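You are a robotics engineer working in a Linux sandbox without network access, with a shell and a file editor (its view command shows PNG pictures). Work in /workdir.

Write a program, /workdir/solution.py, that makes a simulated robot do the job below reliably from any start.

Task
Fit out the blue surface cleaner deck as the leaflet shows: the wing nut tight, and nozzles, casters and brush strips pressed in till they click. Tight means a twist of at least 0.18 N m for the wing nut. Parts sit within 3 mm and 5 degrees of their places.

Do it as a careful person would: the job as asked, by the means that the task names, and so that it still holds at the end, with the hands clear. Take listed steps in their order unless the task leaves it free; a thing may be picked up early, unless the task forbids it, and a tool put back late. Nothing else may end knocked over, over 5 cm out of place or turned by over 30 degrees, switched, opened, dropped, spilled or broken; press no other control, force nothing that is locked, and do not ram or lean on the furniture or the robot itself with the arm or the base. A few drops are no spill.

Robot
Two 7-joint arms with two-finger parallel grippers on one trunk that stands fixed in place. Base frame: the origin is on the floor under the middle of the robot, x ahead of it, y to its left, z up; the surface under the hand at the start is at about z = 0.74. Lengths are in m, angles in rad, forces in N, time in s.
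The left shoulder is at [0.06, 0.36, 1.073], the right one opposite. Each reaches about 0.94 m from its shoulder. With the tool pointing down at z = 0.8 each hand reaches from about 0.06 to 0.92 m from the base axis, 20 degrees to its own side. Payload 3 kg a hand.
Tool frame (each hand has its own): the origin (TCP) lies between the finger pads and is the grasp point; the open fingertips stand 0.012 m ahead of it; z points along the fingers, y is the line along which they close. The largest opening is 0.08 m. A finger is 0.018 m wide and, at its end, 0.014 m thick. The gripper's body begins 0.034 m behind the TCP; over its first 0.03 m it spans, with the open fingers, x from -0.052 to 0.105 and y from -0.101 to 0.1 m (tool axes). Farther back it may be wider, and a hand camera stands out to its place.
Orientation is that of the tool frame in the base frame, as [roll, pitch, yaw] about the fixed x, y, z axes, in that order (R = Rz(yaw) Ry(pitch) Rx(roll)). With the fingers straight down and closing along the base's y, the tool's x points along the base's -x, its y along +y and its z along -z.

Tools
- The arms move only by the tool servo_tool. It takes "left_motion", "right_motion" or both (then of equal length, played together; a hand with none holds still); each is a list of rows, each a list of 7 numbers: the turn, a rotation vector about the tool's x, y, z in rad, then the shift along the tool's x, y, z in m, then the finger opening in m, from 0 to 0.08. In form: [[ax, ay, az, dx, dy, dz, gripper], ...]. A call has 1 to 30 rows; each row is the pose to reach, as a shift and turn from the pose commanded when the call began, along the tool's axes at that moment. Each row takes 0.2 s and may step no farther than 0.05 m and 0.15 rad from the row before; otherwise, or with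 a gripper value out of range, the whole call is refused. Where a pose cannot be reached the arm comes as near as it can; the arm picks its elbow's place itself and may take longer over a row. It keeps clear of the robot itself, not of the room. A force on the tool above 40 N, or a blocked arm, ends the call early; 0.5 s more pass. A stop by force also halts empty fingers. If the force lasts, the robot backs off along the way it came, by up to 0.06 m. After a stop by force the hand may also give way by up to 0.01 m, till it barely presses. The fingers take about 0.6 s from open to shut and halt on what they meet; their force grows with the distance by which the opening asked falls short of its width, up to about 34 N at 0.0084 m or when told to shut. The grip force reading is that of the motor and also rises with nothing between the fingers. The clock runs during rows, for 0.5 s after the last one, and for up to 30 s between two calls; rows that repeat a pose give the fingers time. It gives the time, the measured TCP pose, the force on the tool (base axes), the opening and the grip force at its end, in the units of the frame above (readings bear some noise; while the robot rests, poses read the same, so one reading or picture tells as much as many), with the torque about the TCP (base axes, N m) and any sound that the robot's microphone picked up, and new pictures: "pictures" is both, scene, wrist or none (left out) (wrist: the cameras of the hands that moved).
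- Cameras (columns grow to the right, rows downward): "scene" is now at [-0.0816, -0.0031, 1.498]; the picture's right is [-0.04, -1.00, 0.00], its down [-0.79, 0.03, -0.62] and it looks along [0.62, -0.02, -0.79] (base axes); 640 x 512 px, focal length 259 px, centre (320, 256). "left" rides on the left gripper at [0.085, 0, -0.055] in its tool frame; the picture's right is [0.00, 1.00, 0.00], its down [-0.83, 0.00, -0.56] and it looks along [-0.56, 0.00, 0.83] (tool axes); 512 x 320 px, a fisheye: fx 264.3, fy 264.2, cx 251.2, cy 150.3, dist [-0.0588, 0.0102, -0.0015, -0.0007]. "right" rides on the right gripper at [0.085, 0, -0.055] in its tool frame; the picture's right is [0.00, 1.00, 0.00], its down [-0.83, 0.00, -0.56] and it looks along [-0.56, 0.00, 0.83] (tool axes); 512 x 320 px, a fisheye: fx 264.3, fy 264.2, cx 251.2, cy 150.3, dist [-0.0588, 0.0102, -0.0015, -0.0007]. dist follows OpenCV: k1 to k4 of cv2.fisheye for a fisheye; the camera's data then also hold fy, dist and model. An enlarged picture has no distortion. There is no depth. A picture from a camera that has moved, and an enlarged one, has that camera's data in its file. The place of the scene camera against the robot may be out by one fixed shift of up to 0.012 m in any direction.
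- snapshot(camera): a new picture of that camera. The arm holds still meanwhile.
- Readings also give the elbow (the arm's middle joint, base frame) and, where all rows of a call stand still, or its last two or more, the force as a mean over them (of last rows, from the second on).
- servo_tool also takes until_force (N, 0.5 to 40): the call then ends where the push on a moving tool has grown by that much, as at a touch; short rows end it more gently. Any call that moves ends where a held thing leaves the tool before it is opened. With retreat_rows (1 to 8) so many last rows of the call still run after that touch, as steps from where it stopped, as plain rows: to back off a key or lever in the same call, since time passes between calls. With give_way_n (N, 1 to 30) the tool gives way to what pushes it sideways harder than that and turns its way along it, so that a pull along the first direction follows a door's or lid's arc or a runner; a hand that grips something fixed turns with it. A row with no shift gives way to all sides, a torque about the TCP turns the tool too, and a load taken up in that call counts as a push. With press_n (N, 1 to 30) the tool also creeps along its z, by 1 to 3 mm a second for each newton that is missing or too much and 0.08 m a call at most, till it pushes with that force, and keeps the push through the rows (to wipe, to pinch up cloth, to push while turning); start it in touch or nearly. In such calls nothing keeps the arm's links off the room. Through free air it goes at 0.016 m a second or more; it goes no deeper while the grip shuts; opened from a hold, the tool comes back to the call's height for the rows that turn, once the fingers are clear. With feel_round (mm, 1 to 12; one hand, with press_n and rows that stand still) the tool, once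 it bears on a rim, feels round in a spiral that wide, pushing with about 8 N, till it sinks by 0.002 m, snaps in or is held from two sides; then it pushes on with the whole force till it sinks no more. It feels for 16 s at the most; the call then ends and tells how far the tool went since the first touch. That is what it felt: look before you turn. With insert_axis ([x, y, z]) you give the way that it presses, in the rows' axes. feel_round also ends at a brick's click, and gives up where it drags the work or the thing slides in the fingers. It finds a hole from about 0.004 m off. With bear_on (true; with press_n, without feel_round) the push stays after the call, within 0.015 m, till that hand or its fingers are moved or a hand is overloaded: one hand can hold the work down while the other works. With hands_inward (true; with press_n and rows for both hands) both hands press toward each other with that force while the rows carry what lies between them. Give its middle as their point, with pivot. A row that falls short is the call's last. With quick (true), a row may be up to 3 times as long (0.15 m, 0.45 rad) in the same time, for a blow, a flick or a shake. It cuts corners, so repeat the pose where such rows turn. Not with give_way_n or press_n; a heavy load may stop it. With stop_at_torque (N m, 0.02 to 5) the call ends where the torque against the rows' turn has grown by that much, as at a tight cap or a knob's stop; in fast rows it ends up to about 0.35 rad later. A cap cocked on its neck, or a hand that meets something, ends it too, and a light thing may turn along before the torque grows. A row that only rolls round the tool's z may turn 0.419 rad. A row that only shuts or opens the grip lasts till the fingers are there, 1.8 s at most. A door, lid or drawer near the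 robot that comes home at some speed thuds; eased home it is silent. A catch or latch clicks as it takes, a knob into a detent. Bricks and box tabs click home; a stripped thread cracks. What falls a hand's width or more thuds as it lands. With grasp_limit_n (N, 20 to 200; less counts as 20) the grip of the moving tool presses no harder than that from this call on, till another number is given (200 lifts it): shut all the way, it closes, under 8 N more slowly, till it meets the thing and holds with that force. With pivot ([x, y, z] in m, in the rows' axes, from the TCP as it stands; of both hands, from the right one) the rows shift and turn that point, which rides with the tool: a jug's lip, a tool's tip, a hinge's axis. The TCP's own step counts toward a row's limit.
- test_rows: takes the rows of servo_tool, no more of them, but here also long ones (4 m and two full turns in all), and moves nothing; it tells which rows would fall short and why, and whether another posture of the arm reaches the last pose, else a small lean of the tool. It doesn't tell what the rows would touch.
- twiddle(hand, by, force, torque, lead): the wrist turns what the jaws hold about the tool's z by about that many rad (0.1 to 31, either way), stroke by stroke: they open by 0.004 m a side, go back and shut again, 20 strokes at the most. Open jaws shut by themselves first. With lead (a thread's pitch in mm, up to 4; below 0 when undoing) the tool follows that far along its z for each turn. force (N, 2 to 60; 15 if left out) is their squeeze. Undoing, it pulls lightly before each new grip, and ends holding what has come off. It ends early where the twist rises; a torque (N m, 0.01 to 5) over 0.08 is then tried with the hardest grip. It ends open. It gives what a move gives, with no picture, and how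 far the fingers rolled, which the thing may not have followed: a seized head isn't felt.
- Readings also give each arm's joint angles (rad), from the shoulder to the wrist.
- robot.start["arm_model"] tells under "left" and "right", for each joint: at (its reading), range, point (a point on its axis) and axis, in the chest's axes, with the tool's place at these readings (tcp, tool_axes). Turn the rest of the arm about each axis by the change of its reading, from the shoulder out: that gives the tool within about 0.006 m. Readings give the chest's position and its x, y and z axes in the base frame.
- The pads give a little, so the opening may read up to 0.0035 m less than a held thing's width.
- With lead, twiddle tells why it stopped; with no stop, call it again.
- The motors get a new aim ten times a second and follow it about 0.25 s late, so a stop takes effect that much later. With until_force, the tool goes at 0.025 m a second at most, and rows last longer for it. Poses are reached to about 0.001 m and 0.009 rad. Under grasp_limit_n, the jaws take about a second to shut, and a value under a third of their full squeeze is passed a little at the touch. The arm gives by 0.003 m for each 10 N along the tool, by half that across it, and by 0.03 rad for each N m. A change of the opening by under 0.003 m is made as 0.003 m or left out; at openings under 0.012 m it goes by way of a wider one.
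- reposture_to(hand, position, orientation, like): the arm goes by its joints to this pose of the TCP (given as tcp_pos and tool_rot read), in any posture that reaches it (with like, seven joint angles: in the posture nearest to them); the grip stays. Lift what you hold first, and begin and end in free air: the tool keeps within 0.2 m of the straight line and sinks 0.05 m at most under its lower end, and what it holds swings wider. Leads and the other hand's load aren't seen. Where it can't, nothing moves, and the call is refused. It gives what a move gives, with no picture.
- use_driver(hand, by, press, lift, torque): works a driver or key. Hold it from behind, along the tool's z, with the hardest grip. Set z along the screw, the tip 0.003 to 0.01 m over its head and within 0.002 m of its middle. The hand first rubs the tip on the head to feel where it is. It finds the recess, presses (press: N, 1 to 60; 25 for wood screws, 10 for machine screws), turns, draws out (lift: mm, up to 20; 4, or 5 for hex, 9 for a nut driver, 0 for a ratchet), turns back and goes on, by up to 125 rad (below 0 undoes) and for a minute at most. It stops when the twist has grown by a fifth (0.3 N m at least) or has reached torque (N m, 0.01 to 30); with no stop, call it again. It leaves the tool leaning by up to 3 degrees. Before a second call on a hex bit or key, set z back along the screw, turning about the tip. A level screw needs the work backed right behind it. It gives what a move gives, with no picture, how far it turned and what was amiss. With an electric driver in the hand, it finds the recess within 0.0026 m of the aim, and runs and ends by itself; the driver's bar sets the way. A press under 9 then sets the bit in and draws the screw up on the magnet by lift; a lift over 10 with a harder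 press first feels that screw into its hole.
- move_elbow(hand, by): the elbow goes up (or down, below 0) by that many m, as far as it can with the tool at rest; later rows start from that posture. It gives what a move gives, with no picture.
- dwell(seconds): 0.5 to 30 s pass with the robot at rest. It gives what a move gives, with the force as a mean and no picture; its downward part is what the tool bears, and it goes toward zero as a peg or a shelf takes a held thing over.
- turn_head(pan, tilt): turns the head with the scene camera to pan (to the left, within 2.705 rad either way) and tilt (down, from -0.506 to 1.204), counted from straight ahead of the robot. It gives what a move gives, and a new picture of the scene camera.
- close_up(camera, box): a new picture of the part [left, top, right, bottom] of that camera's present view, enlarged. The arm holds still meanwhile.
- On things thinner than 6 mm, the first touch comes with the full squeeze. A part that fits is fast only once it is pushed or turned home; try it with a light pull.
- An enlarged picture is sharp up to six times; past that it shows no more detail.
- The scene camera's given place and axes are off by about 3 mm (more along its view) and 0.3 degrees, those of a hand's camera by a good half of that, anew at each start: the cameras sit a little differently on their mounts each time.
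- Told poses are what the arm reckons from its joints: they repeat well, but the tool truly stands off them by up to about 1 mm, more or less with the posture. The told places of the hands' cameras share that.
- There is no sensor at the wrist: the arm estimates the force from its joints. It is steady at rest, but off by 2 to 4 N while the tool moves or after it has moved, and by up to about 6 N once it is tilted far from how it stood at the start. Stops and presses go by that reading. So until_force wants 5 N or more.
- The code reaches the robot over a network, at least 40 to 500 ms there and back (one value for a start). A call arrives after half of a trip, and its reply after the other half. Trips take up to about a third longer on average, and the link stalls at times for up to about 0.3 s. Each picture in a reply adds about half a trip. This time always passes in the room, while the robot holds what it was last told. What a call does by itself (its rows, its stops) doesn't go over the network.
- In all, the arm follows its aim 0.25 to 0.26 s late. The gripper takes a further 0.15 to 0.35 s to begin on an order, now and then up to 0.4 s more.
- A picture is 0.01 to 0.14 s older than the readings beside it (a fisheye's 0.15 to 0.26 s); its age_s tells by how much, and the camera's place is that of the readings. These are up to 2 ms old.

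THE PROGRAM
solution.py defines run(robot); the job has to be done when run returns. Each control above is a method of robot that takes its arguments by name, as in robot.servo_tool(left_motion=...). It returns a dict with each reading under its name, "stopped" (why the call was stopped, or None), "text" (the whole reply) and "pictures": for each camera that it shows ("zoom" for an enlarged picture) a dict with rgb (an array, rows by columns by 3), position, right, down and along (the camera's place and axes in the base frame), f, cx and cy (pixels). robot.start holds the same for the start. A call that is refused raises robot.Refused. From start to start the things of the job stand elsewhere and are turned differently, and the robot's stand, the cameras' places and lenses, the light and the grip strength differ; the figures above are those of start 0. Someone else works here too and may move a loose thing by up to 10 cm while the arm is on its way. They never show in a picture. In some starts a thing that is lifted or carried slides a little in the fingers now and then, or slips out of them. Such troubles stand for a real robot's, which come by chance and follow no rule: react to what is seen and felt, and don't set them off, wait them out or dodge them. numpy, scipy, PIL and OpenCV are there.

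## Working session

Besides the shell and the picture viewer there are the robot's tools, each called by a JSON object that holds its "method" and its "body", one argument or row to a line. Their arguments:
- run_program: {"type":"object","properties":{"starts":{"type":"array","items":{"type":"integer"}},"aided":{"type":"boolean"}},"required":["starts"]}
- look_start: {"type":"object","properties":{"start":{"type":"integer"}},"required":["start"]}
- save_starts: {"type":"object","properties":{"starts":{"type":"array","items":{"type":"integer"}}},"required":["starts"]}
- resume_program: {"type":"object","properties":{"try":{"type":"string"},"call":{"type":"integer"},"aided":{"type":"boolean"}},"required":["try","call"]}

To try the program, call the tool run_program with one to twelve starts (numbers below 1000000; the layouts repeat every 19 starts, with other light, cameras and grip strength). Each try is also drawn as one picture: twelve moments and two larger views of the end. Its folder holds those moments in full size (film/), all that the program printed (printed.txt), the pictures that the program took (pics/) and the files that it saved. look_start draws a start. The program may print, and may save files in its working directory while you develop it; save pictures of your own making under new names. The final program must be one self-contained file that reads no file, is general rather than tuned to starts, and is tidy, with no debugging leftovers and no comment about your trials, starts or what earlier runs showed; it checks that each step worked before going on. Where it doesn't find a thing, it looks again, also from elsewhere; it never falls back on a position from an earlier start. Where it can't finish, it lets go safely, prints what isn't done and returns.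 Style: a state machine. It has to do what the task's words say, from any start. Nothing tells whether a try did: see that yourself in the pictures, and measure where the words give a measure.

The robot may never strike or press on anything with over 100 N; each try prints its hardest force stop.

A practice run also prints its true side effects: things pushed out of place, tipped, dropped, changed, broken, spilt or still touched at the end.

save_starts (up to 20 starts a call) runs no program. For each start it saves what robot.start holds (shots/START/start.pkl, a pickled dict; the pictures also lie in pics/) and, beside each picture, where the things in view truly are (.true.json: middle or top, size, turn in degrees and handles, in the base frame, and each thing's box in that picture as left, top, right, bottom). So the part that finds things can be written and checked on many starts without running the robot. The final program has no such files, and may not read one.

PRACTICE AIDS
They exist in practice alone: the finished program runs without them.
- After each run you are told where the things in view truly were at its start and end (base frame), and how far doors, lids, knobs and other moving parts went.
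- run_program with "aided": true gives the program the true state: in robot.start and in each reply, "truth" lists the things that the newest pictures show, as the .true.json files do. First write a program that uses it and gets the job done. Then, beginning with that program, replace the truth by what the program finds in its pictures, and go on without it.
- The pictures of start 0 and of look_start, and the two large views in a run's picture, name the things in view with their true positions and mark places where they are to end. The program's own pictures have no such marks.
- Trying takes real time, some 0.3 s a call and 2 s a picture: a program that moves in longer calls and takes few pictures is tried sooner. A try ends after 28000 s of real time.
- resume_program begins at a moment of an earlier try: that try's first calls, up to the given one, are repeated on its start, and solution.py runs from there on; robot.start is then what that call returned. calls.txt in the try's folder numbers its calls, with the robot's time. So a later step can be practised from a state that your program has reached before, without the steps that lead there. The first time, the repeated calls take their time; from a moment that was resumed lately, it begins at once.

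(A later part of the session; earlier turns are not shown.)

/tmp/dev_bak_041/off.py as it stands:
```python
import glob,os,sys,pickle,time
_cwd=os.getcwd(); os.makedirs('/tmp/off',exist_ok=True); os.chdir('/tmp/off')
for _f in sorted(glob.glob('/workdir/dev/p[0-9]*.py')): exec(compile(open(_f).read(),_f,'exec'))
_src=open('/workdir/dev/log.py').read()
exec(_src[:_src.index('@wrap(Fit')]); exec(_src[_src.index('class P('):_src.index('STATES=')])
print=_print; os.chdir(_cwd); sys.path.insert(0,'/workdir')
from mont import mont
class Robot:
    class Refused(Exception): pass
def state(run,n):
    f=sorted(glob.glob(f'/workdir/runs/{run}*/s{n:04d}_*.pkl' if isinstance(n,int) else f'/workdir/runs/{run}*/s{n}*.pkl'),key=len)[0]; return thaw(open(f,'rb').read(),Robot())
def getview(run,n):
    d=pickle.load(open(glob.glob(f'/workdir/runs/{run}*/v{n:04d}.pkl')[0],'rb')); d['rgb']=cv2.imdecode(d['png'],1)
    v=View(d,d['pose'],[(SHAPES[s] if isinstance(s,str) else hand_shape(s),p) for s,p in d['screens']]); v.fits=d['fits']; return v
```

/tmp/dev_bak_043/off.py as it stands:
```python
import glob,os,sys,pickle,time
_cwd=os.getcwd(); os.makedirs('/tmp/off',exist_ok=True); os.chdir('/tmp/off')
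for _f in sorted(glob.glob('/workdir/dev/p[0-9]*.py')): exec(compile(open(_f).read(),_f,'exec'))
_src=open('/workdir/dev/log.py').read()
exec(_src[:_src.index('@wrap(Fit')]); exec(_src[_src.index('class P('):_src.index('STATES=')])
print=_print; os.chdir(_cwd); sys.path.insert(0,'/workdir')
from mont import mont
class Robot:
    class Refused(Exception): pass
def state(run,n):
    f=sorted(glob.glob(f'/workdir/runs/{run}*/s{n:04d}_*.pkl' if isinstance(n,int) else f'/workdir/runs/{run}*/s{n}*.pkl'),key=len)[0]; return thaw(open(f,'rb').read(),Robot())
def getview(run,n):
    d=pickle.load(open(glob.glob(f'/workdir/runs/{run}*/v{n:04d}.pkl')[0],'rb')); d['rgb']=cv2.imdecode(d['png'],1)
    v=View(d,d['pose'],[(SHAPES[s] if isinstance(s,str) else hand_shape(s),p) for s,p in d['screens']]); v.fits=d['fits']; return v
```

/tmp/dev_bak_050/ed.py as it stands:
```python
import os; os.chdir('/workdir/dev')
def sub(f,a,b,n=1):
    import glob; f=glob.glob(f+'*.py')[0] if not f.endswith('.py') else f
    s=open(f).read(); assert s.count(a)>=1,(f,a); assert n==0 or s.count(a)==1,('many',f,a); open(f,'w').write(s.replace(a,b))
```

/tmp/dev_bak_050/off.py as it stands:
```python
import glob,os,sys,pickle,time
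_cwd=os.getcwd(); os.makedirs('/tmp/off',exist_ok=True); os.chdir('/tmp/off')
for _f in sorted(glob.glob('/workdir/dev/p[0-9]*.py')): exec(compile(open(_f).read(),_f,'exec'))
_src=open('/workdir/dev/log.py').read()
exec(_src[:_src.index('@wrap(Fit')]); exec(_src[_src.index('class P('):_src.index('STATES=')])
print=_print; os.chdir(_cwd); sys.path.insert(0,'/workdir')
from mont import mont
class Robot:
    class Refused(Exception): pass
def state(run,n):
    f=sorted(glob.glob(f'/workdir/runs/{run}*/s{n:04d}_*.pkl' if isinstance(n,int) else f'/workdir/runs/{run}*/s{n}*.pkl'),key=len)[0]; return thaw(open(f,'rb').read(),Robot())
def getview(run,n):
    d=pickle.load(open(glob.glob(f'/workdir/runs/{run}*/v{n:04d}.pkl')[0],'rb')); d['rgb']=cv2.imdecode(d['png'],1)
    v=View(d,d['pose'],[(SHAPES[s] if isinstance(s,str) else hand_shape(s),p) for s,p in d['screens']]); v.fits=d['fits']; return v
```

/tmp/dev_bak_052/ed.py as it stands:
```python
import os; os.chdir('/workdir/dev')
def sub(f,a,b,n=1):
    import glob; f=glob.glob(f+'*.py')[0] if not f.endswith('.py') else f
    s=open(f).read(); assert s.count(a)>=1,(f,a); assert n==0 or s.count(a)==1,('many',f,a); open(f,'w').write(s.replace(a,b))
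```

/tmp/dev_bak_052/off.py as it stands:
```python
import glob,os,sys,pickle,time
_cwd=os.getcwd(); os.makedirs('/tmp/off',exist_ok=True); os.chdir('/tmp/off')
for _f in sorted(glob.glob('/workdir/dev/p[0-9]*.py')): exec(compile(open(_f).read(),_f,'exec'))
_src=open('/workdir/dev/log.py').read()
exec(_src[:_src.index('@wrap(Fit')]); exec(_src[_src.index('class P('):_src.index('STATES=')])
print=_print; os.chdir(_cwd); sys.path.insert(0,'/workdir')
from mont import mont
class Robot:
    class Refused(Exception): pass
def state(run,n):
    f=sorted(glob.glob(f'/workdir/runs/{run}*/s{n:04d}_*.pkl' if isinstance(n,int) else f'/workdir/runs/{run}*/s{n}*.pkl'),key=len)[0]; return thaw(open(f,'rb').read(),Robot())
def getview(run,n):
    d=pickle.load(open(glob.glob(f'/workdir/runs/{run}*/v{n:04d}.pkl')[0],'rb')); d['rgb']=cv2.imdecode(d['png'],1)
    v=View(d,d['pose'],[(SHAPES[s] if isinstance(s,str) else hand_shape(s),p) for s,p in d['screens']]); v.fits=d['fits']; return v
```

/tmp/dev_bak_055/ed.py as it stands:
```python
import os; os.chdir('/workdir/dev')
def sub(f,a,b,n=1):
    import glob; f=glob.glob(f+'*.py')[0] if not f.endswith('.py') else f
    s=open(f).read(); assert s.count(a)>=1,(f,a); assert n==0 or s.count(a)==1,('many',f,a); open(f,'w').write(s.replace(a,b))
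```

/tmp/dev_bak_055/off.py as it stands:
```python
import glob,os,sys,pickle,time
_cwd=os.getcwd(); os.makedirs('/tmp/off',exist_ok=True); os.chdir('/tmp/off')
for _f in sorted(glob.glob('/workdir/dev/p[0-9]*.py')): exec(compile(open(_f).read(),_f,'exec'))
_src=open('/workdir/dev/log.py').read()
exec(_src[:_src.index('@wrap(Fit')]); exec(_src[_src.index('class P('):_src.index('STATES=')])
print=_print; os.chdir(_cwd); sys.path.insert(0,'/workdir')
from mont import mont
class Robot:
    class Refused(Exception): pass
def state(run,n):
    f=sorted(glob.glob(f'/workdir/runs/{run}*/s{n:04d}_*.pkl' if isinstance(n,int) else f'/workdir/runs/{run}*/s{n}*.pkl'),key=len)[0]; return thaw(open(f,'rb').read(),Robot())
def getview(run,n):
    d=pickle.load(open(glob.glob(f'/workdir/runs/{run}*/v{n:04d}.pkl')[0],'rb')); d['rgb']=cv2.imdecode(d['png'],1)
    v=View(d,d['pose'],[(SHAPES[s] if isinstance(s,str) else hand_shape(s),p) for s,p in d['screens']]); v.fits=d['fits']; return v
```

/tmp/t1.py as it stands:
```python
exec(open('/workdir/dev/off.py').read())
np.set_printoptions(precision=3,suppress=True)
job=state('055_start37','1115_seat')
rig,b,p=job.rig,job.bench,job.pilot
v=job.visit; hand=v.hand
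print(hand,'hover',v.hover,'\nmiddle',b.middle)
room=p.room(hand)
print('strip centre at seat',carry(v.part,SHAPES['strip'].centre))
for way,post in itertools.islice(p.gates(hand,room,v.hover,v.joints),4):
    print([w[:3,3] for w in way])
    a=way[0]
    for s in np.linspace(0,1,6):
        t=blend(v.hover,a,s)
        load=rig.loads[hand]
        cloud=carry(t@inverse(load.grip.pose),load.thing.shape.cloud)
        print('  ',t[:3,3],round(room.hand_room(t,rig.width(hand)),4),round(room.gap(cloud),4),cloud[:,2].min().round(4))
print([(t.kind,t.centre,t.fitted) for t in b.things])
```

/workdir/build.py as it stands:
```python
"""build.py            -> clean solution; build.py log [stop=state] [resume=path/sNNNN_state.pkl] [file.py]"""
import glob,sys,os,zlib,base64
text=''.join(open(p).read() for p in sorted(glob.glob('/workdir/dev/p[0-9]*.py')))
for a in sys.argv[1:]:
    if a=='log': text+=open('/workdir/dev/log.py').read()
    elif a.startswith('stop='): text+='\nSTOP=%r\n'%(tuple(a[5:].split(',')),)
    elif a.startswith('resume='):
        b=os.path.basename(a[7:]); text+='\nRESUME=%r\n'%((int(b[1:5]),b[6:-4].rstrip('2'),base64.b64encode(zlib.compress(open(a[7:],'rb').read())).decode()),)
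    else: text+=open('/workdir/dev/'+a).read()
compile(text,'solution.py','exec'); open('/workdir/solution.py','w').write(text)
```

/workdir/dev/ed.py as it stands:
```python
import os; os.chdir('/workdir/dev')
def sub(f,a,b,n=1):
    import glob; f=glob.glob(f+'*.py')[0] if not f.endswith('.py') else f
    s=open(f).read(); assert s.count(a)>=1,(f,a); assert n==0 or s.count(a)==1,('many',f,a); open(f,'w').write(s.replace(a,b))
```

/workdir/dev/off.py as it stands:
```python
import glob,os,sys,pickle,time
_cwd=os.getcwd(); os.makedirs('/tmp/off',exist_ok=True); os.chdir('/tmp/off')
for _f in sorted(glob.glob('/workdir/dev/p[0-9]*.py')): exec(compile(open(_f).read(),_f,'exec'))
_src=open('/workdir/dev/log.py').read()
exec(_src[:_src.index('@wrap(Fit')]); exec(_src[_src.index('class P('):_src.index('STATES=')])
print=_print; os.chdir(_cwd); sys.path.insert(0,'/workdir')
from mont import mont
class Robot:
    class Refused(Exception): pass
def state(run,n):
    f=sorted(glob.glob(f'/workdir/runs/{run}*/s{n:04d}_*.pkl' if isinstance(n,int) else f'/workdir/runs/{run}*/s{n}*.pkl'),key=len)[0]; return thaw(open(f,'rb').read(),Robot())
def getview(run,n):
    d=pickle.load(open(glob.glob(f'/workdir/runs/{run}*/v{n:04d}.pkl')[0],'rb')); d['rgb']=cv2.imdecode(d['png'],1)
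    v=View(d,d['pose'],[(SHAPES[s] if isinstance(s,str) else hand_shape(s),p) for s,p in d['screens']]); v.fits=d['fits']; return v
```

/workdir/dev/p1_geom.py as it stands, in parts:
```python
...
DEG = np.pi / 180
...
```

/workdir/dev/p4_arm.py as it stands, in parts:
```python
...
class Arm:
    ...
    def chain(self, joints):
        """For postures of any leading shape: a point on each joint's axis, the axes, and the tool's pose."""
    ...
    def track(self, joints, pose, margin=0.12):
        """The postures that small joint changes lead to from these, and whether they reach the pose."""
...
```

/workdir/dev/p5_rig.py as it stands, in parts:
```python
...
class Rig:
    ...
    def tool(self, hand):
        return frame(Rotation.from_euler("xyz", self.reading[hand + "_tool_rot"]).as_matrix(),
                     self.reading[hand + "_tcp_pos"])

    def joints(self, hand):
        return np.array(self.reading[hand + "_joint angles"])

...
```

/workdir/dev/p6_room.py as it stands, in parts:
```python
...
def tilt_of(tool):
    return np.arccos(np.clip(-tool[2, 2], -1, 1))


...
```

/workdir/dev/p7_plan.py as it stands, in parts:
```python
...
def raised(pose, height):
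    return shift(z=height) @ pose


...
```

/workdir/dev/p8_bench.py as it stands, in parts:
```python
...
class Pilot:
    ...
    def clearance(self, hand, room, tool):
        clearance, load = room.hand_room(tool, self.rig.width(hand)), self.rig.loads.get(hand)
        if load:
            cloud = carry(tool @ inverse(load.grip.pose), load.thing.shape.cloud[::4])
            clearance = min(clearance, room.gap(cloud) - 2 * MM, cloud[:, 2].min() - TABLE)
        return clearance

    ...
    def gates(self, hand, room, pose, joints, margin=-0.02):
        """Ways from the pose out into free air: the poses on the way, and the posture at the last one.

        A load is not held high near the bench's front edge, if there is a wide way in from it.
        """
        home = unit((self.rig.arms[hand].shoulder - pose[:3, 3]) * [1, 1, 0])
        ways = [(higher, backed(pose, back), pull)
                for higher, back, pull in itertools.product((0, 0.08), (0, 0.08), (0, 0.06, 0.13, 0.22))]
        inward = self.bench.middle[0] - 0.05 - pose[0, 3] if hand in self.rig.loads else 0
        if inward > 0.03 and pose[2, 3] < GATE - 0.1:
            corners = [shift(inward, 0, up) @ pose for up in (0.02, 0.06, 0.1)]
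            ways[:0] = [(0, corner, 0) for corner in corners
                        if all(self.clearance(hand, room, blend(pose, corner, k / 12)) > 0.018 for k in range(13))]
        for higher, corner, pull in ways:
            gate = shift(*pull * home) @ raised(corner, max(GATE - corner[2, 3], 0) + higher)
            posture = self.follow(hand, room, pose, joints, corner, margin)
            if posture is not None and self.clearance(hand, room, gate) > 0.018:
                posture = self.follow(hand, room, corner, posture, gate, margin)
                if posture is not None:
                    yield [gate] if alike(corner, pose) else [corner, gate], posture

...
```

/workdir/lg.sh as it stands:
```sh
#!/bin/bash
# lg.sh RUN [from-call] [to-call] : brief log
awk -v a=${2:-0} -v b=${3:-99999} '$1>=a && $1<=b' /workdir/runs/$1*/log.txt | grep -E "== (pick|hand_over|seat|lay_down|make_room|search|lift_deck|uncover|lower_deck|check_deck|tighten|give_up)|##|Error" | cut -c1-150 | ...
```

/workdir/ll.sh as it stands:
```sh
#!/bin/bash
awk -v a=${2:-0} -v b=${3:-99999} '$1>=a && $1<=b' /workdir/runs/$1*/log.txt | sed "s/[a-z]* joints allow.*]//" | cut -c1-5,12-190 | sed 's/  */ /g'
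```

```bash
cd /workdir; cat > /tmp/t2.py <<'E'
exec(open('/workdir/dev/off.py').read())
np.set_printoptions(precision=3,suppress=True,linewidth=200)
job=state('055_start37','1115_seat')
rig,b,p=job.rig,job.bench,job.pilot
v=job.visit; hand=v.hand
room=p.room(hand); arm=rig.arms[hand]
print(v.joints, arm.room(v.joints[None]))
j=v.joints
for h in np.arange(0,0.13,0.02):
    t=raised(v.hover,h)
    (j,),(r,)=arm.track(j[None],t,-0.02)
    print(h,r,j,p.clearance(hand,room,t))
print(arm.low if hasattr(arm,'low') else vars(arm).keys())
E
python /tmp/t2.py; cat dev/p4_arm.py; sed -n 90,125p dev/p6_room.py
```

```text
[-0.024  0.349  0.943  2.408 -0.526  0.588 -3.18 ] [0.467]
0.0 True [-0.024  0.349  0.943  2.408 -0.526  0.588 -3.18 ] 0.0023135040618151815
0.02 True [-0.088  0.293  1.02   2.413 -0.442  0.619 -3.238] 0.011710680731726967
0.04 True [-0.158  0.232  1.102  2.415 -0.348  0.651 -3.304] 0.022
0.06 True [-0.235  0.159  1.191  2.412 -0.238  0.685 -3.382] 0.022
0.08 True [-0.321  0.06   1.285  2.405 -0.09   0.723 -3.487] 0.022
0.1 True [-0.366 -0.089  1.331  2.389  0.12   0.777 -3.641] 0.022
0.12 False [-0.312 -0.188  1.267  2.367  0.238  0.845 -3.728] 0.022
dict_keys(['zero', 'range', 'points', 'axes', 'tool', 'shoulder', 'elbow', 'wrist', 'side'])


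# ---------------------------------------------------------------- an arm's joints

def spins(axis, angles):
    skew = np.cross(np.eye(3), axis)
    angles = np.asarray(angles)[..., None, None]
    return np.eye(3) + np.sin(angles) * skew + (1 - np.cos(angles)) * (skew @ skew)


def spun(rots, vectors):
    return (rots @ vectors[..., None])[..., 0]


def angle_about(axis, a, b):
    """The turn about the axis that brings a nearest to b."""
    return np.arctan2(np.cross(a, b) @ axis, np.sum(a * b, axis=-1) - (a @ axis) * (b @ axis))


def two_turns(outer, inner, a, b):
    """Both pairs of angles, along a new first axis, that take a to b about two axes at right angles."""
    along_outer, along_inner = b @ outer, a @ inner
    rest = np.sum(b * b, axis=-1) - along_outer ** 2 - along_inner ** 2
    rest = np.sqrt(np.where(rest > 0, rest, np.nan))
    between = (along_outer[..., None] * outer + along_inner[..., None] * inner
               + np.stack([rest, -rest])[..., None] * np.cross(outer, inner))
    return angle_about(outer, between, b), angle_about(inner, a, between)


class Arm:
    """Kinematics of one arm, in the base frame."""

    def __init__(self, start, hand):
        model = start["arm_model"][hand]
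        chest = frame(np.transpose(start["chest axes"]), start["chest position"])
        self.zero, self.range = np.array(model["at"]), np.array(model["range"])
        self.points, self.axes = carry(chest, model["point"]), unit(np.array(model["axis"]) @ chest[:3, :3].T)
        self.tool = chest @ frame(Rotation.from_matrix(np.transpose(model["tool_axes"])).as_matrix(), model["tcp"])
        self.shoulder, self.elbow, self.wrist = self.points[[1, 3, 5]]
        self.points[6] += self.axes[6] * ((self.wrist - self.points[6]) @ self.axes[6])
        self.side = np.sign(self.shoulder[1])

    def motion(self, joint, change):
        pose = np.zeros(np.shape(change) + (4, 4))
        pose[..., :3, :3] = spins(self.axes[joint], change)
        pose[..., :3, 3] = self.points[joint] - pose[..., :3, :3] @ self.points[joint]
        pose[..., 3, 3] = 1
        return pose

    def chain(self, joints):
        """For postures of any leading shape: a point on each joint's axis, the axes, and the tool's pose."""
        pose, points, axes = np.eye(4), [], []
        for k in range(7):
            pose = pose @ self.motion(k, joints[..., k] - self.zero[k])
            points.append(pose[..., :3, :3] @ self.points[k] + pose[..., :3, 3])
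            axes.append(pose[..., :3, :3] @ self.axes[k])
        return np.stack(points, axis=-2), np.stack(axes, axis=-2), pose @ self.tool

    def room(self, joints):
        """The least distance of any joint from its stop; a stretched elbow and a wrist bent back count as stops."""
        room = np.minimum(joints - self.range[:, 0], self.range[:, 1] - joints).min(axis=-1)
        return np.min([room, joints[..., 3] - 0.55, joints[..., 5] + 0.15], axis=0)

    def postures(self, pose, margin=0.12, count=96):
        """All postures that reach the pose, one family for each of count angles of the last joint."""
        last = np.linspace(*self.range[6], count) - self.zero[6]
        rest = pose @ inverse(self.tool) @ self.motion(6, -last)
        span = norm(rest[:, :3, :3] @ self.wrist + rest[:, :3, 3] - self.shoulder)
        upper, fore = self.shoulder - self.elbow, self.wrist - self.elbow
        cosine = (upper @ upper + fore @ fore - span ** 2) / (2 * norm(upper) * norm(fore))
        near = np.abs(cosine) < 1
        last, rest = last[near], rest[near]
        bend = angle_about(self.axes[3], fore, upper) % (2 * np.pi) - np.arccos(cosine[near])
        from_elbow = spun(spins(self.axes[3], -bend), upper) - fore
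        from_hand = spun(inverse(rest), np.append(self.shoulder, 1))[:, :3] - self.wrist
        roll, tilt = two_turns(self.axes[4], self.axes[5], from_hand, from_elbow)
        lower = spins(self.axes[3], bend) @ spins(self.axes[4], roll) @ spins(self.axes[5], tilt)
        ball = rest[:, :3, :3] @ np.swapaxes(lower, -1, -2)
        aim = ball @ self.axes[2]
        pan, lift = two_turns(self.axes[0], self.axes[1], np.broadcast_to(self.axes[2], aim.shape), aim)
        left = np.swapaxes(spins(self.axes[0], pan) @ spins(self.axes[1], lift), -1, -2) @ ball
        twist = angle_about(self.axes[2], self.axes[1], left @ self.axes[1])
        joints = np.stack(np.broadcast_arrays(pan, lift, twist, bend, roll, tilt, last), axis=-1).reshape(-1, 7)
        joints = joints[np.isfinite(joints).all(axis=1)] + self.zero
        middle = self.range.mean(axis=1)
        joints = (joints - middle + np.pi) % (2 * np.pi) - np.pi + middle
        return joints[self.room(joints) > margin]

    def roll_room(self, joints):
        """How far the last joint can turn the tool on, clockwise as the hand sees it."""
        return self.range[6, 1] - joints[6] if self.axes[6] @ self.tool[:3, 2] > 0 else joints[6] - self.range[6, 0]

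    def strain(self, joints):
        """How awkward postures are: near the stops, the elbow low or toward the other arm, the wrist near the trunk."""
        points = self.chain(joints)[0]
        elbow, wrist = points[..., 3, :] - self.shoulder, points[..., 6, :2]
        crowding = (60 * np.maximum(0.3 - norm(wrist - self.shoulder[:2] * [1, -1]), 0)
                    + 40 * np.maximum(0.2 - norm(wrist - self.shoulder[:2]), 0)
                    + 10 * np.maximum(-0.25 - self.side * wrist[..., 1], 0))
        room = np.minimum(joints - self.range[:, 0], self.range[:, 1] - joints)
        return (np.sum(np.maximum(0.6 - room, 0) ** 2, axis=-1) * 4 + np.maximum(0.9 - joints[..., 3], 0) ** 2 * 8
                + np.maximum(0.4 - joints[..., 5], 0) ** 2 * 4
                + 0.1 * (joints[..., 2] ** 2 + joints[..., 4] ** 2) + 6 * np.maximum(0.1 - elbow[..., 2], 0)
                + 4 * np.maximum(-0.15 - self.side * elbow[..., 1], 0) + crowding)

    def track(self, joints, pose, margin=0.12):
        """The postures that small joint changes lead to from these, and whether they reach the pose."""
        for _ in range(6):
            points, axes, tool = self.chain(joints)
            miss = np.concatenate([pose[:3, 3] - tool[:, :3, 3], 0.3 * rotvec_of(pose @ inverse(tool))], axis=1)
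            if np.all(norm(miss) < 0.5 * MM):
                break
            rates = np.concatenate([np.cross(axes, tool[:, None, :3, 3] - points), 0.3 * axes], axis=2)
            damped = np.swapaxes(rates, 1, 2) @ rates + 1e-4 * np.eye(6)
            joints = joints + np.clip((rates @ np.linalg.solve(damped, miss[..., None]))[..., 0], -0.4, 0.4)
        return joints, (norm(miss) < 2 * MM) & (self.room(joints) > margin)
    """What a hand, its load and its arm have to keep clear of."""

    def __init__(self, table, clouds):
        self.table = table
        self.cloud = np.concatenate([np.empty((0, 3)), *clouds])
        self.tree, self.columns = cKDTree(self.cloud), self.cloud.T.astype(np.float32)

    def hand_room(self, tool, opening, shut=None):
        """The least distance between the hand and anything, less the margins."""
        lowest = (hand_corners(opening) @ tool[2, :3]).min(axis=1) + tool[2, 3] - self.table
        back = inverse(tool).astype(np.float32)
        gaps = hand_gaps((back[:3, :3] @ self.columns + back[:3, 3:]).T, opening, shut)
        return (np.minimum(gaps, lowest + 2 * MM * (np.arange(len(gaps)) == 0)) - MARGINS).min()

    def gap(self, points, most=0.03):
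        return min(self.tree.query(points, distance_upper_bound=most)[0].min(), most)

    def arm_clear(self, arm, joints):
        balls = link_points(arm, joints)
        near = self.tree.query(balls, distance_upper_bound=LINK_RADIUS)[0] < LINK_RADIUS
        return ~(near | (balls[..., 2] < self.table + LINK_RADIUS + 0.01)).any(axis=-1)


# ---------------------------------------------------------------- ways to hold the parts

PAD = cuboid((-8.9, 8.9), (0,), (-6.2, 12.2)) * MM


class Grip:
    """The tool's pose in a part's frame.  Only a fitting grip may put the part in its place.

    A grip that leans has its pads aslant by that angle, until the part tips as they shut on it.
    """

    def __init__(self, pose, spot, width, cost, fitting, lean=0.0):
        self.pose, self.spot, self.width, self.cost, self.fitting, self.lean = pose, spot, width, cost, fitting, lean
```

```bash
cd /workdir/dev; python - <<'E'
from ed import *
sub('p8','''(0, 0.08), (0, 0.06, 0.13, 0.22))]
''','''(0, 0.08), (0, 0.06, 0.13, 0.22))]
        ways.append((0, raised(pose, 0.05), -0.08))
''')
E
cd /workdir; python /tmp/t1.py | head -14 | cut -c1-200; python build.py log
```

```text
left hover [[ 0.193 -0.981  0.001  0.339]
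 [-0.981 -0.193  0.002 -0.043]
 [-0.001 -0.002 -1.     0.866]
 [ 0.     0.     0.     1.   ]] 
middle [ 0.465 -0.019  0.74 ]
strip centre at seat [ 0.355 -0.019  0.827]
[array([ 0.339, -0.043,  0.916]), array([ 0.385, -0.109,  0.98 ])]
   [ 0.339 -0.043  0.866] 0.058 0.0043 0.8381
   [ 0.339 -0.043  0.876] 0.0677 0.0054 0.8481
   [ 0.339 -0.043  0.886] 0.078 0.0137 0.8581
   [ 0.339 -0.043  0.896] 0.022 0.0234 0.8681
   [ 0.339 -0.043  0.906] 0.022 0.03 0.8781
   [ 0.339 -0.043  0.916] 0.022 0.03 0.8881
[('deck', array([ 0.465, -0.019,  0.806]), False), ('cradle', array([ 0.465, -0.019,  0.761]), False), ('leaflet', array([0.766, 0.035, 0.873]), False), ('leaflet', array([0.761, 0.675, 0.873]), False
```

{"method": "run_program", "body": {
  "starts": [33,34,37,45]
}}

```text
start 33: the program ran to its end; ended at 1513 s after 705 calls; force stops 0; side effects: none; picture: runs/056_start33/film.png
truly, at the start (base frame, m): ball bearing middle [0.328, -0.219, 0.744], turned 43.0 degrees; spray bar middle [0.578, -0.397, 0.749], turned 178.0 degrees; wing nut middle [0.428, -0.381, 0.747], turned -82.0 degrees; cleaner nozzle middle [0.274, 0.056, 0.75], turned -89.0 degrees; cleaner nozzle middle [0.273, -0.22, 0.75], turned 57.0 degrees; stem caster middle [0.334, -0.312, 0.753], turned -43.0 degrees; stem caster middle [0.655, -0.342, 0.753], turned -106.0 degrees; stem caster middle [0.619, -0.258, 0.753], turned 134.0 degrees; stem caster middle [0.441, -0.458, 0.753], turned 78.0 degrees; brush strip middle [0.443, 0.178, 0.758], turned -179.0 degrees; brush strip middle [0.46, 0.238, 0.758], turned 0.0 degrees; brush strip middle [0.46, 0.288, 0.758], turned 0.0 degrees; brush strip middle [0.461, 0.37, 0.758], turned 21.0 degrees; leaflet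 middle [0.755, 0.059, 0.873], turned -83.0 degrees; cleaner deck middle [0.465, -0.02, 0.79], turned -90.0 degrees; parts block middle [0.495, -0.275, 0.751], turned -90.0 degrees
truly, at the end (base frame, m): ball bearing middle [0.465, -0.02, 0.796], turned -158.0 degrees; spray bar middle [0.465, -0.02, 0.81], turned -90.0 degrees; wing nut middle [0.465, -0.02, 0.827], turned 30.0 degrees; cleaner nozzle middle [0.465, -0.112, 0.82], turned -124.0 degrees; cleaner nozzle middle [0.466, 0.072, 0.82], turned -165.0 degrees; stem caster middle [0.582, -0.143, 0.82], turned -90.0 degrees; stem caster middle [0.583, 0.092, 0.82], turned -90.0 degrees; stem caster middle [0.347, -0.142, 0.82], turned -90.0 degrees; stem caster middle [0.348, 0.093, 0.82], turned -90.0 degrees; brush strip middle [0.354, -0.02, 0.827], turned 89.0 degrees; brush strip middle [0.576, -0.021, 0.827], turned -90.0 degrees; brush strip middle [0.465, 0.09, 0.827], turned -1.0 degrees; brush strip middle [0.465, -0.131, 0.827], turned 180.0 degrees; pressure knob middle [0.49, 0.68, 0.825], turned -90.0 degrees; new piston middle [0.43, 0.515, 0.772], turned -90.0 degrees; piston collar middle [0.43, 0.515, 0.747], turned -90.0 degrees
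bearing fitted
pick: the bar has slipped out of the right hand
bar fitted
pick: the nut is not where it was
pick: the nut lies otherwise than it seemed
pick: the nut lies otherwise than it seemed
nut fitted
nozzle fitted
nozzle fitted
caster fitted
caster fitted
pick: the right hand did not get where it was sent
caster fitted
pick: the right arm finds no clear way
caster fitted
strip fitted
strip fitted
strip fitted
strip fitted
all parts are fitted

start 34: the program ran to its end; ended at 1686 s after 661 calls; force stops 0; side effects: none; picture: runs/056_start34/film.png
truly, at the start (base frame, m): ball bearing middle [0.389, -0.043, 0.744], turned -73.0 degrees; spray bar middle [0.469, -0.504, 0.749], turned 125.0 degrees; wing nut middle [0.741, -0.189, 0.747], turned -111.0 degrees; cleaner nozzle middle [0.383, -0.338, 0.75], turned 37.0 degrees; cleaner nozzle middle [0.387, -0.124, 0.75], turned 132.0 degrees; stem caster middle [0.445, -0.195, 0.753], turned -123.0 degrees; stem caster middle [0.781, -0.311, 0.753], turned 74.0 degrees; stem caster middle [0.424, -0.254, 0.753], turned -155.0 degrees; stem caster middle [0.61, -0.393, 0.753], turned -22.0 degrees; brush strip middle [0.559, 0.168, 0.758], turned -8.0 degrees; brush strip middle [0.56, 0.238, 0.758], turned 0.0 degrees; brush strip middle [0.56, 0.288, 0.758], turned 0.0 degrees; brush strip middle [0.644, 0.41, 0.758], turned 5.0 degrees; parts block middle [0.595, -0.275, 0.751], turned -90.0 degrees; cleaner deck middle [0.565, -0.02, 0.79], turned -90.0 degrees; leaflet middle [0.908, -0.036, 0.873], turned -97.0 degrees
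truly, at the end (base frame, m): ball bearing middle [0.565, -0.02, 0.796], turned 31.0 degrees; spray bar middle [0.565, -0.02, 0.81], turned -90.0 degrees; wing nut middle [0.565, -0.02, 0.827], turned -12.0 degrees; cleaner nozzle middle [0.564, -0.112, 0.82], turned 15.0 degrees; cleaner nozzle middle [0.565, 0.072, 0.82], turned 132.0 degrees; stem caster middle [0.448, 0.093, 0.82], turned -90.0 degrees; stem caster middle [0.682, -0.142, 0.82], turned -90.0 degrees; stem caster middle [0.682, 0.092, 0.82], turned -90.0 degrees; stem caster middle [0.448, -0.142, 0.82], turned -90.0 degrees; brush strip middle [0.454, -0.02, 0.827], turned 91.0 degrees; brush strip middle [0.565, -0.131, 0.827], turned 180.0 degrees; brush strip middle [0.565, 0.091, 0.827], turned -1.0 degrees; brush strip middle [0.676, -0.02, 0.827], turned -90.0 degrees; pressure knob middle [0.59, 0.68, 0.825], turned -90.0 degrees; ceramic plunger middle [0.251, -0.94, 0.76], turned -180.0 degrees; new piston middle [0.53, 0.515, 0.772], turned -90.0 degrees
bearing fitted
bar fitted
nut fitted
nozzle fitted
nozzle fitted
caster fitted
caster fitted
caster fitted
caster fitted
strip fitted
strip fitted
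strip fitted
strip fitted
all parts are fitted

start 37: the program ran to its end; ended at 747 s after 361 calls; force stops 0; side effects: none; picture: runs/056_start37/film.png
truly, at the start (base frame, m): ball bearing middle [0.298, -0.003, 0.744], turned -107.0 degrees; spray bar middle [0.555, -0.465, 0.749], turned -83.0 degrees; wing nut middle [0.298, -0.314, 0.747], turned 174.0 degrees; cleaner nozzle middle [0.286, -0.245, 0.75], turned 0.0 degrees; cleaner nozzle middle [0.314, -0.185, 0.75], turned -167.0 degrees; stem caster middle [0.707, -0.344, 0.753], turned -31.0 degrees; stem caster middle [0.383, -0.231, 0.776], turned 28.0 degrees; stem caster middle [0.449, -0.362, 0.753], turned 92.0 degrees; stem caster middle [0.703, -0.253, 0.753], turned -20.0 degrees; brush strip middle [0.449, 0.17, 0.758], turned 6.0 degrees; brush strip middle [0.417, 0.244, 0.758], turned 2.0 degrees; brush strip middle [0.555, 0.33, 0.758], turned -2.0 degrees; brush strip middle [0.458, 0.42, 0.758], turned -7.0 degrees; new piston middle [0.43, 0.515, 0.772], turned -90.0 degrees; piston collar middle [0.43, 0.515, 0.747], turned -90.0 degrees; cleaner deck middle [0.465, -0.02, 0.79], turned -90.0 degrees
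truly, at the end (base frame, m): ball bearing middle [0.465, -0.02, 0.796], turned 45.0 degrees; spray bar middle [0.465, -0.02, 0.81], turned 90.0 degrees; wing nut middle [0.465, -0.02, 0.827], turned 63.0 degrees; cleaner nozzle middle [0.465, 0.072, 0.82], turned 171.0 degrees; cleaner nozzle middle [0.465, -0.112, 0.821], turned -165.0 degrees; stem caster middle [0.582, 0.093, 0.82], turned -90.0 degrees; stem caster middle [0.583, -0.142, 0.82], turned -90.0 degrees; stem caster middle [0.442, -0.363, 0.753], turned 91.0 degrees; stem caster middle [0.703, -0.253, 0.753], turned -20.0 degrees; brush strip middle [0.449, 0.17, 0.758], turned 6.0 degrees; brush strip middle [0.417, 0.244, 0.758], turned 2.0 degrees; brush strip middle [0.555, 0.33, 0.758], turned -2.0 degrees; brush strip middle [0.458, 0.42, 0.758], turned -7.0 degrees; parts block middle [0.486, -0.247, 0.751], turned -92.0 degrees; pressure knob middle [0.49, 0.68, 0.825], turned -90.0 degrees; cleaner deck middle [0.465, -0.02, 0.79], turned -90.0 degrees
bearing fitted
bar fitted
nut fitted
nozzle fitted
nozzle fitted
caster fitted
caster fitted
hand_over: the right hand did not get where it was sent
hand_over: the right arm finds no clear way
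hand_over: the right arm finds no clear way
hand_over: the right arm finds no clear way
lay_down: the right arm finds no clear way
hand_over: the right arm finds no clear way
hand_over: the right arm finds no clear way
hand_over: the right arm finds no clear way
lay_down: the right arm finds no clear way
hand_over: the right arm finds no clear way
hand_over: the right arm finds no clear way
hand_over: the right arm finds no clear way
lay_down: the right arm finds no clear way
hand_over: the right arm finds no clear way
hand_over: the right arm finds no clear way
the right arm finds no clear way
not done: caster, caster, strip, strip, strip, strip
the right arm finds no clear way

start 45: the program ran to its end; ended at 1915 s after 743 calls; force stops 0; side effects: none; picture: runs/056_start45/film.png
truly, at the start (base frame, m): ball bearing middle [0.581, -0.378, 0.744], turned -90.0 degrees; spray bar middle [0.402, -0.455, 0.749], turned -157.0 degrees; wing nut middle [0.304, -0.188, 0.747], turned 30.0 degrees; cleaner nozzle middle [0.635, -0.291, 0.75], turned 117.0 degrees; cleaner nozzle middle [0.299, -0.252, 0.75], turned -172.0 degrees; stem caster middle [0.337, -0.323, 0.753], turned -86.0 degrees; stem caster middle [0.391, -0.204, 0.753], turned -63.0 degrees; stem caster middle [0.651, -0.084, 0.753], turned 89.0 degrees; stem caster middle [0.653, -0.223, 0.753], turned -66.0 degrees; brush strip middle [0.368, 0.175, 0.758], turned -12.0 degrees; brush strip middle [0.47, 0.438, 0.758], turned -11.0 degrees; brush strip middle [0.355, 0.26, 0.758], turned -2.0 degrees; brush strip middle [0.435, 0.351, 0.758], turned -7.0 degrees; parts block middle [0.495, -0.275, 0.751], turned -90.0 degrees; cleaner deck middle [0.465, -0.02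, 0.79], turned -90.0 degrees; leaflet middle [0.817, 0.025, 0.873], turned -87.0 degrees
truly, at the end (base frame, m): ball bearing middle [0.465, -0.02, 0.796], turned 46.0 degrees; spray bar middle [0.465, -0.02, 0.81], turned -90.0 degrees; wing nut middle [0.465, -0.02, 0.827], turned 47.0 degrees; cleaner nozzle middle [0.465, 0.072, 0.82], turned 150.0 degrees; cleaner nozzle middle [0.465, -0.112, 0.82], turned -150.0 degrees; stem caster middle [0.582, -0.142, 0.82], turned -89.0 degrees; stem caster middle [0.347, 0.093, 0.82], turned -90.0 degrees; stem caster middle [0.347, -0.142, 0.82], turned -90.0 degrees; stem caster middle [0.582, 0.093, 0.82], turned -90.0 degrees; brush strip middle [0.354, -0.02, 0.827], turned 90.0 degrees; brush strip middle [0.465, -0.131, 0.827], turned 180.0 degrees; brush strip middle [0.575, -0.02, 0.827], turned -90.0 degrees; brush strip middle [0.465, 0.091, 0.827], turned 0.0 degrees; pressure knob middle [0.49, 0.68, 0.825], turned -90.0 degrees; new piston middle [0.43, 0.515, 0.772], turned -90.0 degrees; piston collar middle [0.43, 0.515, 0.747], turned -90.0 degrees
bearing fitted
bar fitted
pick: the nut lies otherwise than it seemed
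pick: the nut lies otherwise than it seemed
nut fitted
nozzle fitted
nozzle fitted
caster fitted
caster fitted
caster fitted
caster fitted
strip fitted
strip fitted
pick: the left arm finds no clear way
seat: the strip did not go home
seat: the strip has slid in the fingers
strip fitted
seat: the strip has slid in the fingers
seat: the strip did not go home
seat: the strip has slid in the fingers
strip fitted
all parts are fitted
```

```bash
cd /workdir; ./ll.sh 056_start37 346 362 | cut -c1-220 | head -50; ls runs/056_start37 | grep -E "^s03[56]" | head -30
```

```text
 346 repos l dt 3.2 [0.3, 0.6793, 1.0802] F [0.8, 0.0, -1.0] Tz 0.13 w 0.0459 j7 -0.918 
 347 servo l dt 1.0 [0.3001, 0.6806, 1.0803] F [-0.7, 0.5, 0.6] Tz 0.12 w 0.0459 j7 -0.923 
 348 repos r dt 3.6 [0.6813, -0.3377, 1.1037] F [-2.0, 0.7, -0.7] Tz 0.06 w 0.0187 j7 -0.016 
 349 repos r dt 2.7 [0.4074, -0.3668, 0.9805] F [-0.7, 1.0, -0.1] Tz 0.07 w 0.0187 j7 0.654 
 350 servo r dt 3.1 [0.4075, -0.3673, 0.8133] F [-0.6, -1.2, 0.0] Tz 0.17 w 0.0187 j7 0.496 
 351 servo r dt 2.0 [0.4074, -0.3674, 0.8133] F [-0.6, -1.3, 0.0] Tz 0.18 w 0.0796 j7 0.496 
 352 view 352 caster 0.76/0.76/1.00 [ 0.45 -0.362 0.753]
 353 servo r dt 2.6 [0.4184, -0.3673, 0.7759] F [-1.7, -0.8, 1.5] Tz 0.15 w 0.0255 j7 0.702 
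 354 servo r {'until_force': 10} dt 1.7 [0.4227, -0.3673, 0.7551] F [-1.6, 0.2, 0.8] Tz 0.15 w 0.0255 j7 0.764 
 355 servo r dt 1.4 [0.4226, -0.3674, 0.755] F [-1.6, 0.1, 0.7] Tz 0.15 w 0.0088 j7 0.764 
 355 - caster [ 0.451 -0.362 0.752]
 356 servo r dt 1.9 [0.4148, -0.3682, 0.8139] F [-1.0, 1.2, 0.9] Tz 0.04 w 0.0088 j7 1.48 
 356 == route
 356 == hand_over cost 1.8 spot [0.0, 0.0, 27.0] w 23
 357 servo r dt 2.7 [0.4152, -0.3678, 0.9048] F [-0.1, 2.1, -0.6] Tz 0.07 w 0.0088 j7 2.08 right hand out of reach, approached as far as the arm can: row 3 (row 3: joint 6, 7 
 357 ## hand_over: the right hand did not get where it was sent
 357 == recover
 357 == route
 357 == hand_over cost 1.8 spot [0.0, 0.0, 27.0] w 23
 357 ## hand_over: the right arm finds no clear way
 357 == recover
 357 == route
 357 == hand_over cost 1.9 spot [0.0, 0.0, 27.0] w 23
 357 ## hand_over: the right arm finds no clear way
 357 == recover
 357 == route
 357 == hand_over cost 1.9 spot [0.0, 0.0, 27.0] w 23
 357 ## hand_over: the right arm finds no clear way
 357 == recover
 357 == lay_down
 357 ## lay_down: the right arm finds no clear way
 357 == recover
 357 == route
 357 == hand_over cost 1.9 spot [0.0, 0.0, 27.0] w 23
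 357 ## hand_over: the right arm finds no clear way
 357 == recover
 357 == route
 357 == hand_over cost 1.9 spot [0.0, 0.0, 27.0] w 23
 357 ## hand_over: the right arm finds no clear way
 357 == recover
 357 == route
 357 == hand_over cost 2.0 spot [0.0, 0.0, 27.0] w 23
 357 ## hand_over: the right arm finds no clear way
 357 == recover
 357 == lay_down
 357 ## lay_down: the right arm finds no clear way
 357 == recover
 357 == route
 357 == hand_over cost 2.0 spot [0.0, 0.0, 27.0] w 23
 357 ## hand_over: the right arm finds no clear way
s0356_hand_over.pkl
s0356_route.pkl
s0357_give_up.pkl
s0357_hand_over.pkl
s0357_hand_over2.pkl
s0357_hand_over22.pkl
s0357_hand_over222.pkl
s0357_hand_over2222.pkl
s0357_hand_over22222.pkl
s0357_hand_over222222.pkl
s0357_hand_over2222222.pkl
s0357_hand_over22222222.pkl
s0357_hand_over222222222.pkl
s0357_hand_over2222222222.pkl
s0357_lay_down.pkl
s0357_lay_down2.pkl
s0357_lay_down22.pkl
s0357_lay_down222.pkl
s0357_recover.pkl
s0357_recover2.pkl
s0357_recover22.pkl
s0357_recover222.pkl
s0357_recover2222.pkl
s0357_recover22222.pkl
s0357_recover222222.pkl
s0357_recover2222222.pkl
s0357_recover22222222.pkl
s0357_recover222222222.pkl
s0357_recover2222222222.pkl
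s0357_recover22222222222.pkl
```

```bash
cd /workdir; for r in 33 34 45; do echo "--- $r"; grep -E "##" runs/056_start$r/log.txt | cut -c1-140; done; ./lg.sh 056_start45 560 | head -70
```

```text
--- 33
  76   196 ## bearing fitted
  87   209 ## pick: the bar has slipped out of the right hand
 122   284 ## bar fitted
 128   302 ## pick: the nut is not where it was
 154   423 ## pick: the nut lies otherwise than it seemed
 160   438 ## pick: the nut lies otherwise than it seemed
 248   631 ## nut fitted
 293   717 ## nozzle fitted
 359   849 ## nozzle fitted
 402   928 ## caster fitted
 444   998 ## caster fitted
 449  1007 ## pick: the right hand did not get where it was sent
 499  1087 ## caster fitted
 524  1131 ## pick: the right arm finds no clear way
 566  1194 ## caster fitted
 590  1244 ## strip fitted
 616  1290 ## strip fitted
 640  1332 ## strip fitted
 701  1445 ## strip fitted
 701  1445 ## all parts are fitted
--- 34
  68   210 ## bearing fitted
  92   276 ## bar fitted
 211   672 ## nut fitted
 256   772 ## nozzle fitted
 336   989 ## nozzle fitted
 378  1080 ## caster fitted
 423  1171 ## caster fitted
 469  1253 ## caster fitted
 534  1375 ## caster fitted
 557  1451 ## strip fitted
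 583  1536 ## strip fitted
 608  1621 ## strip fitted
 657  1783 ## strip fitted
 657  1783 ## all parts are fitted
--- 45
  73   214 ## bearing fitted
  96   274 ## bar fitted
 104   319 ## pick: the nut lies otherwise than it seemed
 135   480 ## pick: the nut lies otherwise than it seemed
 218   699 ## nut fitted
 258   792 ## nozzle fitted
 302   883 ## nozzle fitted
 346   987 ## caster fitted
 391  1092 ## caster fitted
 458  1238 ## caster fitted
 525  1360 ## caster fitted
 551  1418 ## strip fitted
 579  1484 ## strip fitted
 579  1489 ## pick: the left arm finds no clear way
 603  1553 ## seat: the strip did not go home
 605  1561 ## seat: the strip has slid in the fingers
 643  1672 ## strip fitted
 695  1810 ## seat: the strip has slid in the fingers
 703  1850 ## seat: the strip did not go home
 705  1858 ## seat: the strip has slid in the fingers
 739  1928 ## strip fitted
 739  1928 ## all parts are fitted
 563 1441 == seat strip left tilt 0 cost 0.5 at [0.441, -0.145, 0.837] spot [126.0, -24.0, 20.0] w 8 
 579 1484 ## strip fitted
 579 1489 == pick strip left tilt 0 cost 0.9 at [0.461, 0.362, 0.768] spot [126.0, -24.0, 20.0] w 8 
 579 1489 ## pick: the left arm finds no clear way
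 579 1495 == pick strip left tilt 15 cost 0.7 at [0.461, 0.362, 0.77] spot [126.0, -24.0, 20.0] w 8 
 590 1511 == seat strip left tilt 15 cost 1.0 at [0.49, 0.106, 0.839] spot [126.0, -24.0, 20.0] w 8 
 603 1553 ## seat: the strip did not go home
 603 1553 == seat strip left tilt 15 cost 1.0 at [0.491, 0.106, 0.838] spot [126.0, -24.0, 20.0] w 8 
 605 1561 ## seat: the strip has slid in the fingers
 605 1561 == lay_down
 613 1599 == search
 619 1614 == pick strip left tilt 0 cost 0.6 at [0.488, 0.216, 0.768] spot [126.0, -24.0, 20.0] w 8 
 628 1630 == seat strip left tilt 0 cost 0.5 at [0.49, 0.107, 0.837] spot [126.0, -24.0, 20.0] w 8 
 643 1672 ## strip fitted
 643 1677 == make_room
 643 1680 == pick strip right tilt 45 cost 6.2 at [0.297, 0.186, 0.771] spot [107.0, 70.0, 20.0] w 8 aside
 657 1704 == lay_down
 665 1727 == search
 671 1739 == search
 685 1781 == pick strip right tilt 1 cost 0.5 at [0.647, -0.29, 0.777] spot [126.0, 24.0, 20.0] w 8 
 691 1793 == seat strip right tilt 6 cost 0.9 at [0.339, -0.044, 0.838] spot [126.0, 24.0, 20.0] w 8 
 695 1810 ## seat: the strip has slid in the fingers
 695 1810 == seat strip right tilt 9 cost 0.8 at [0.337, -0.025, 0.847] spot [126.0, 24.0, 20.0] w 8 
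 703 1850 ## seat: the strip did not go home
 703 1850 == seat strip right tilt 11 cost 0.8 at [0.337, -0.024, 0.847] spot [126.0, 24.0, 20.0] w 8 
 705 1858 ## seat: the strip has slid in the fingers
 705 1858 == lay_down
 713 1876 == search
 717 1884 == pick strip right tilt 0 cost 0.5 at [0.691, -0.276, 0.768] spot [126.0, 24.0, 20.0] w 8 
 725 1893 == seat strip right tilt 0 cost 0.7 at [0.34, -0.044, 0.837] spot [126.0, 24.0, 20.0] w 8 
 739 1928 ## strip fitted
 739 1928 ## all parts are fitted
```

```bash
cd /workdir; grep -E "^ *357" runs/056_start37/log.txt | head -1 | cut -c1-600; cat > /tmp/t3.py <<'E'
exec(open('/workdir/dev/off.py').read())
np.set_printoptions(precision=3,suppress=True,linewidth=200)
job=state('056_start37','0356_hand_over')
rig,b,p=job.rig,job.bench,job.pilot
hand='right'; arm=rig.arms[hand]
print(arm.range.T)
print('before',rig.joints(hand), rig.tool(hand)[:3,3], tilt_of(rig.tool(hand))/DEG)
room=p.room(hand)
for way,post in itertools.islice(p.gates(hand,room,rig.tool(hand),rig.joints(hand)),4): print([w[:3,3] for w in way],post)
job=state('056_start37','0357_hand_over')
rig,b,p=job.rig,job.bench,job.pilot
print('after',rig.joints(hand), rig.tool(hand)[:3,3], tilt_of(rig.tool(hand))/DEG, arm.room(rig.joints(hand)[None]))
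room=p.room(hand)
outs=list(p.gates(hand,room,rig.tool(hand),rig.joints(hand)))
print(len(outs))
outs=list(p.gates(hand,room,rig.tool(hand),rig.joints(hand),-0.6))
print(len(outs))
for way,post in outs[:6]: print([w[:3,3] for w in way],post)
print(arm.chain(rig.joints(hand))[0])
E
python /tmp/t3.py
```

```text
 357   776        servo r  dt 2.7 [0.4152, -0.3678, 0.9048] F [-0.1, 2.1, -0.6] Tz 0.07 w 0.0088 j7 2.08  right hand out of reach, approached as far as the arm can: row 3 (row 3: joint 6, 7 at its end (1 is at the shoulder); short by 0.009 m and 0.0 rad)
[[-2.862 -1.728 -2.862  0.105 -2.862 -0.576 -3.648]
 [ 2.862  1.728  2.862  3.037  2.862  3.124  2.077]]
before [-2.733 -0.271  2.436  2.684 -1.74  -0.239  1.48 ] [ 0.415 -0.368  0.814] 12.204337014751173
after [-1.824 -0.389  1.543  2.553 -2.215 -0.571  2.08 ] [ 0.415 -0.368  0.905] 12.605092750297354 [-0.421]
0
0
[[ 0.06  -0.36   1.073]
 [ 0.06  -0.36   1.073]
 [ 0.09  -0.244  1.365]
 [ 0.17  -0.267  1.366]
 [ 0.415 -0.444  1.116]
 [ 0.415 -0.444  1.116]
 [ 0.37  -0.369  1.107]]
```

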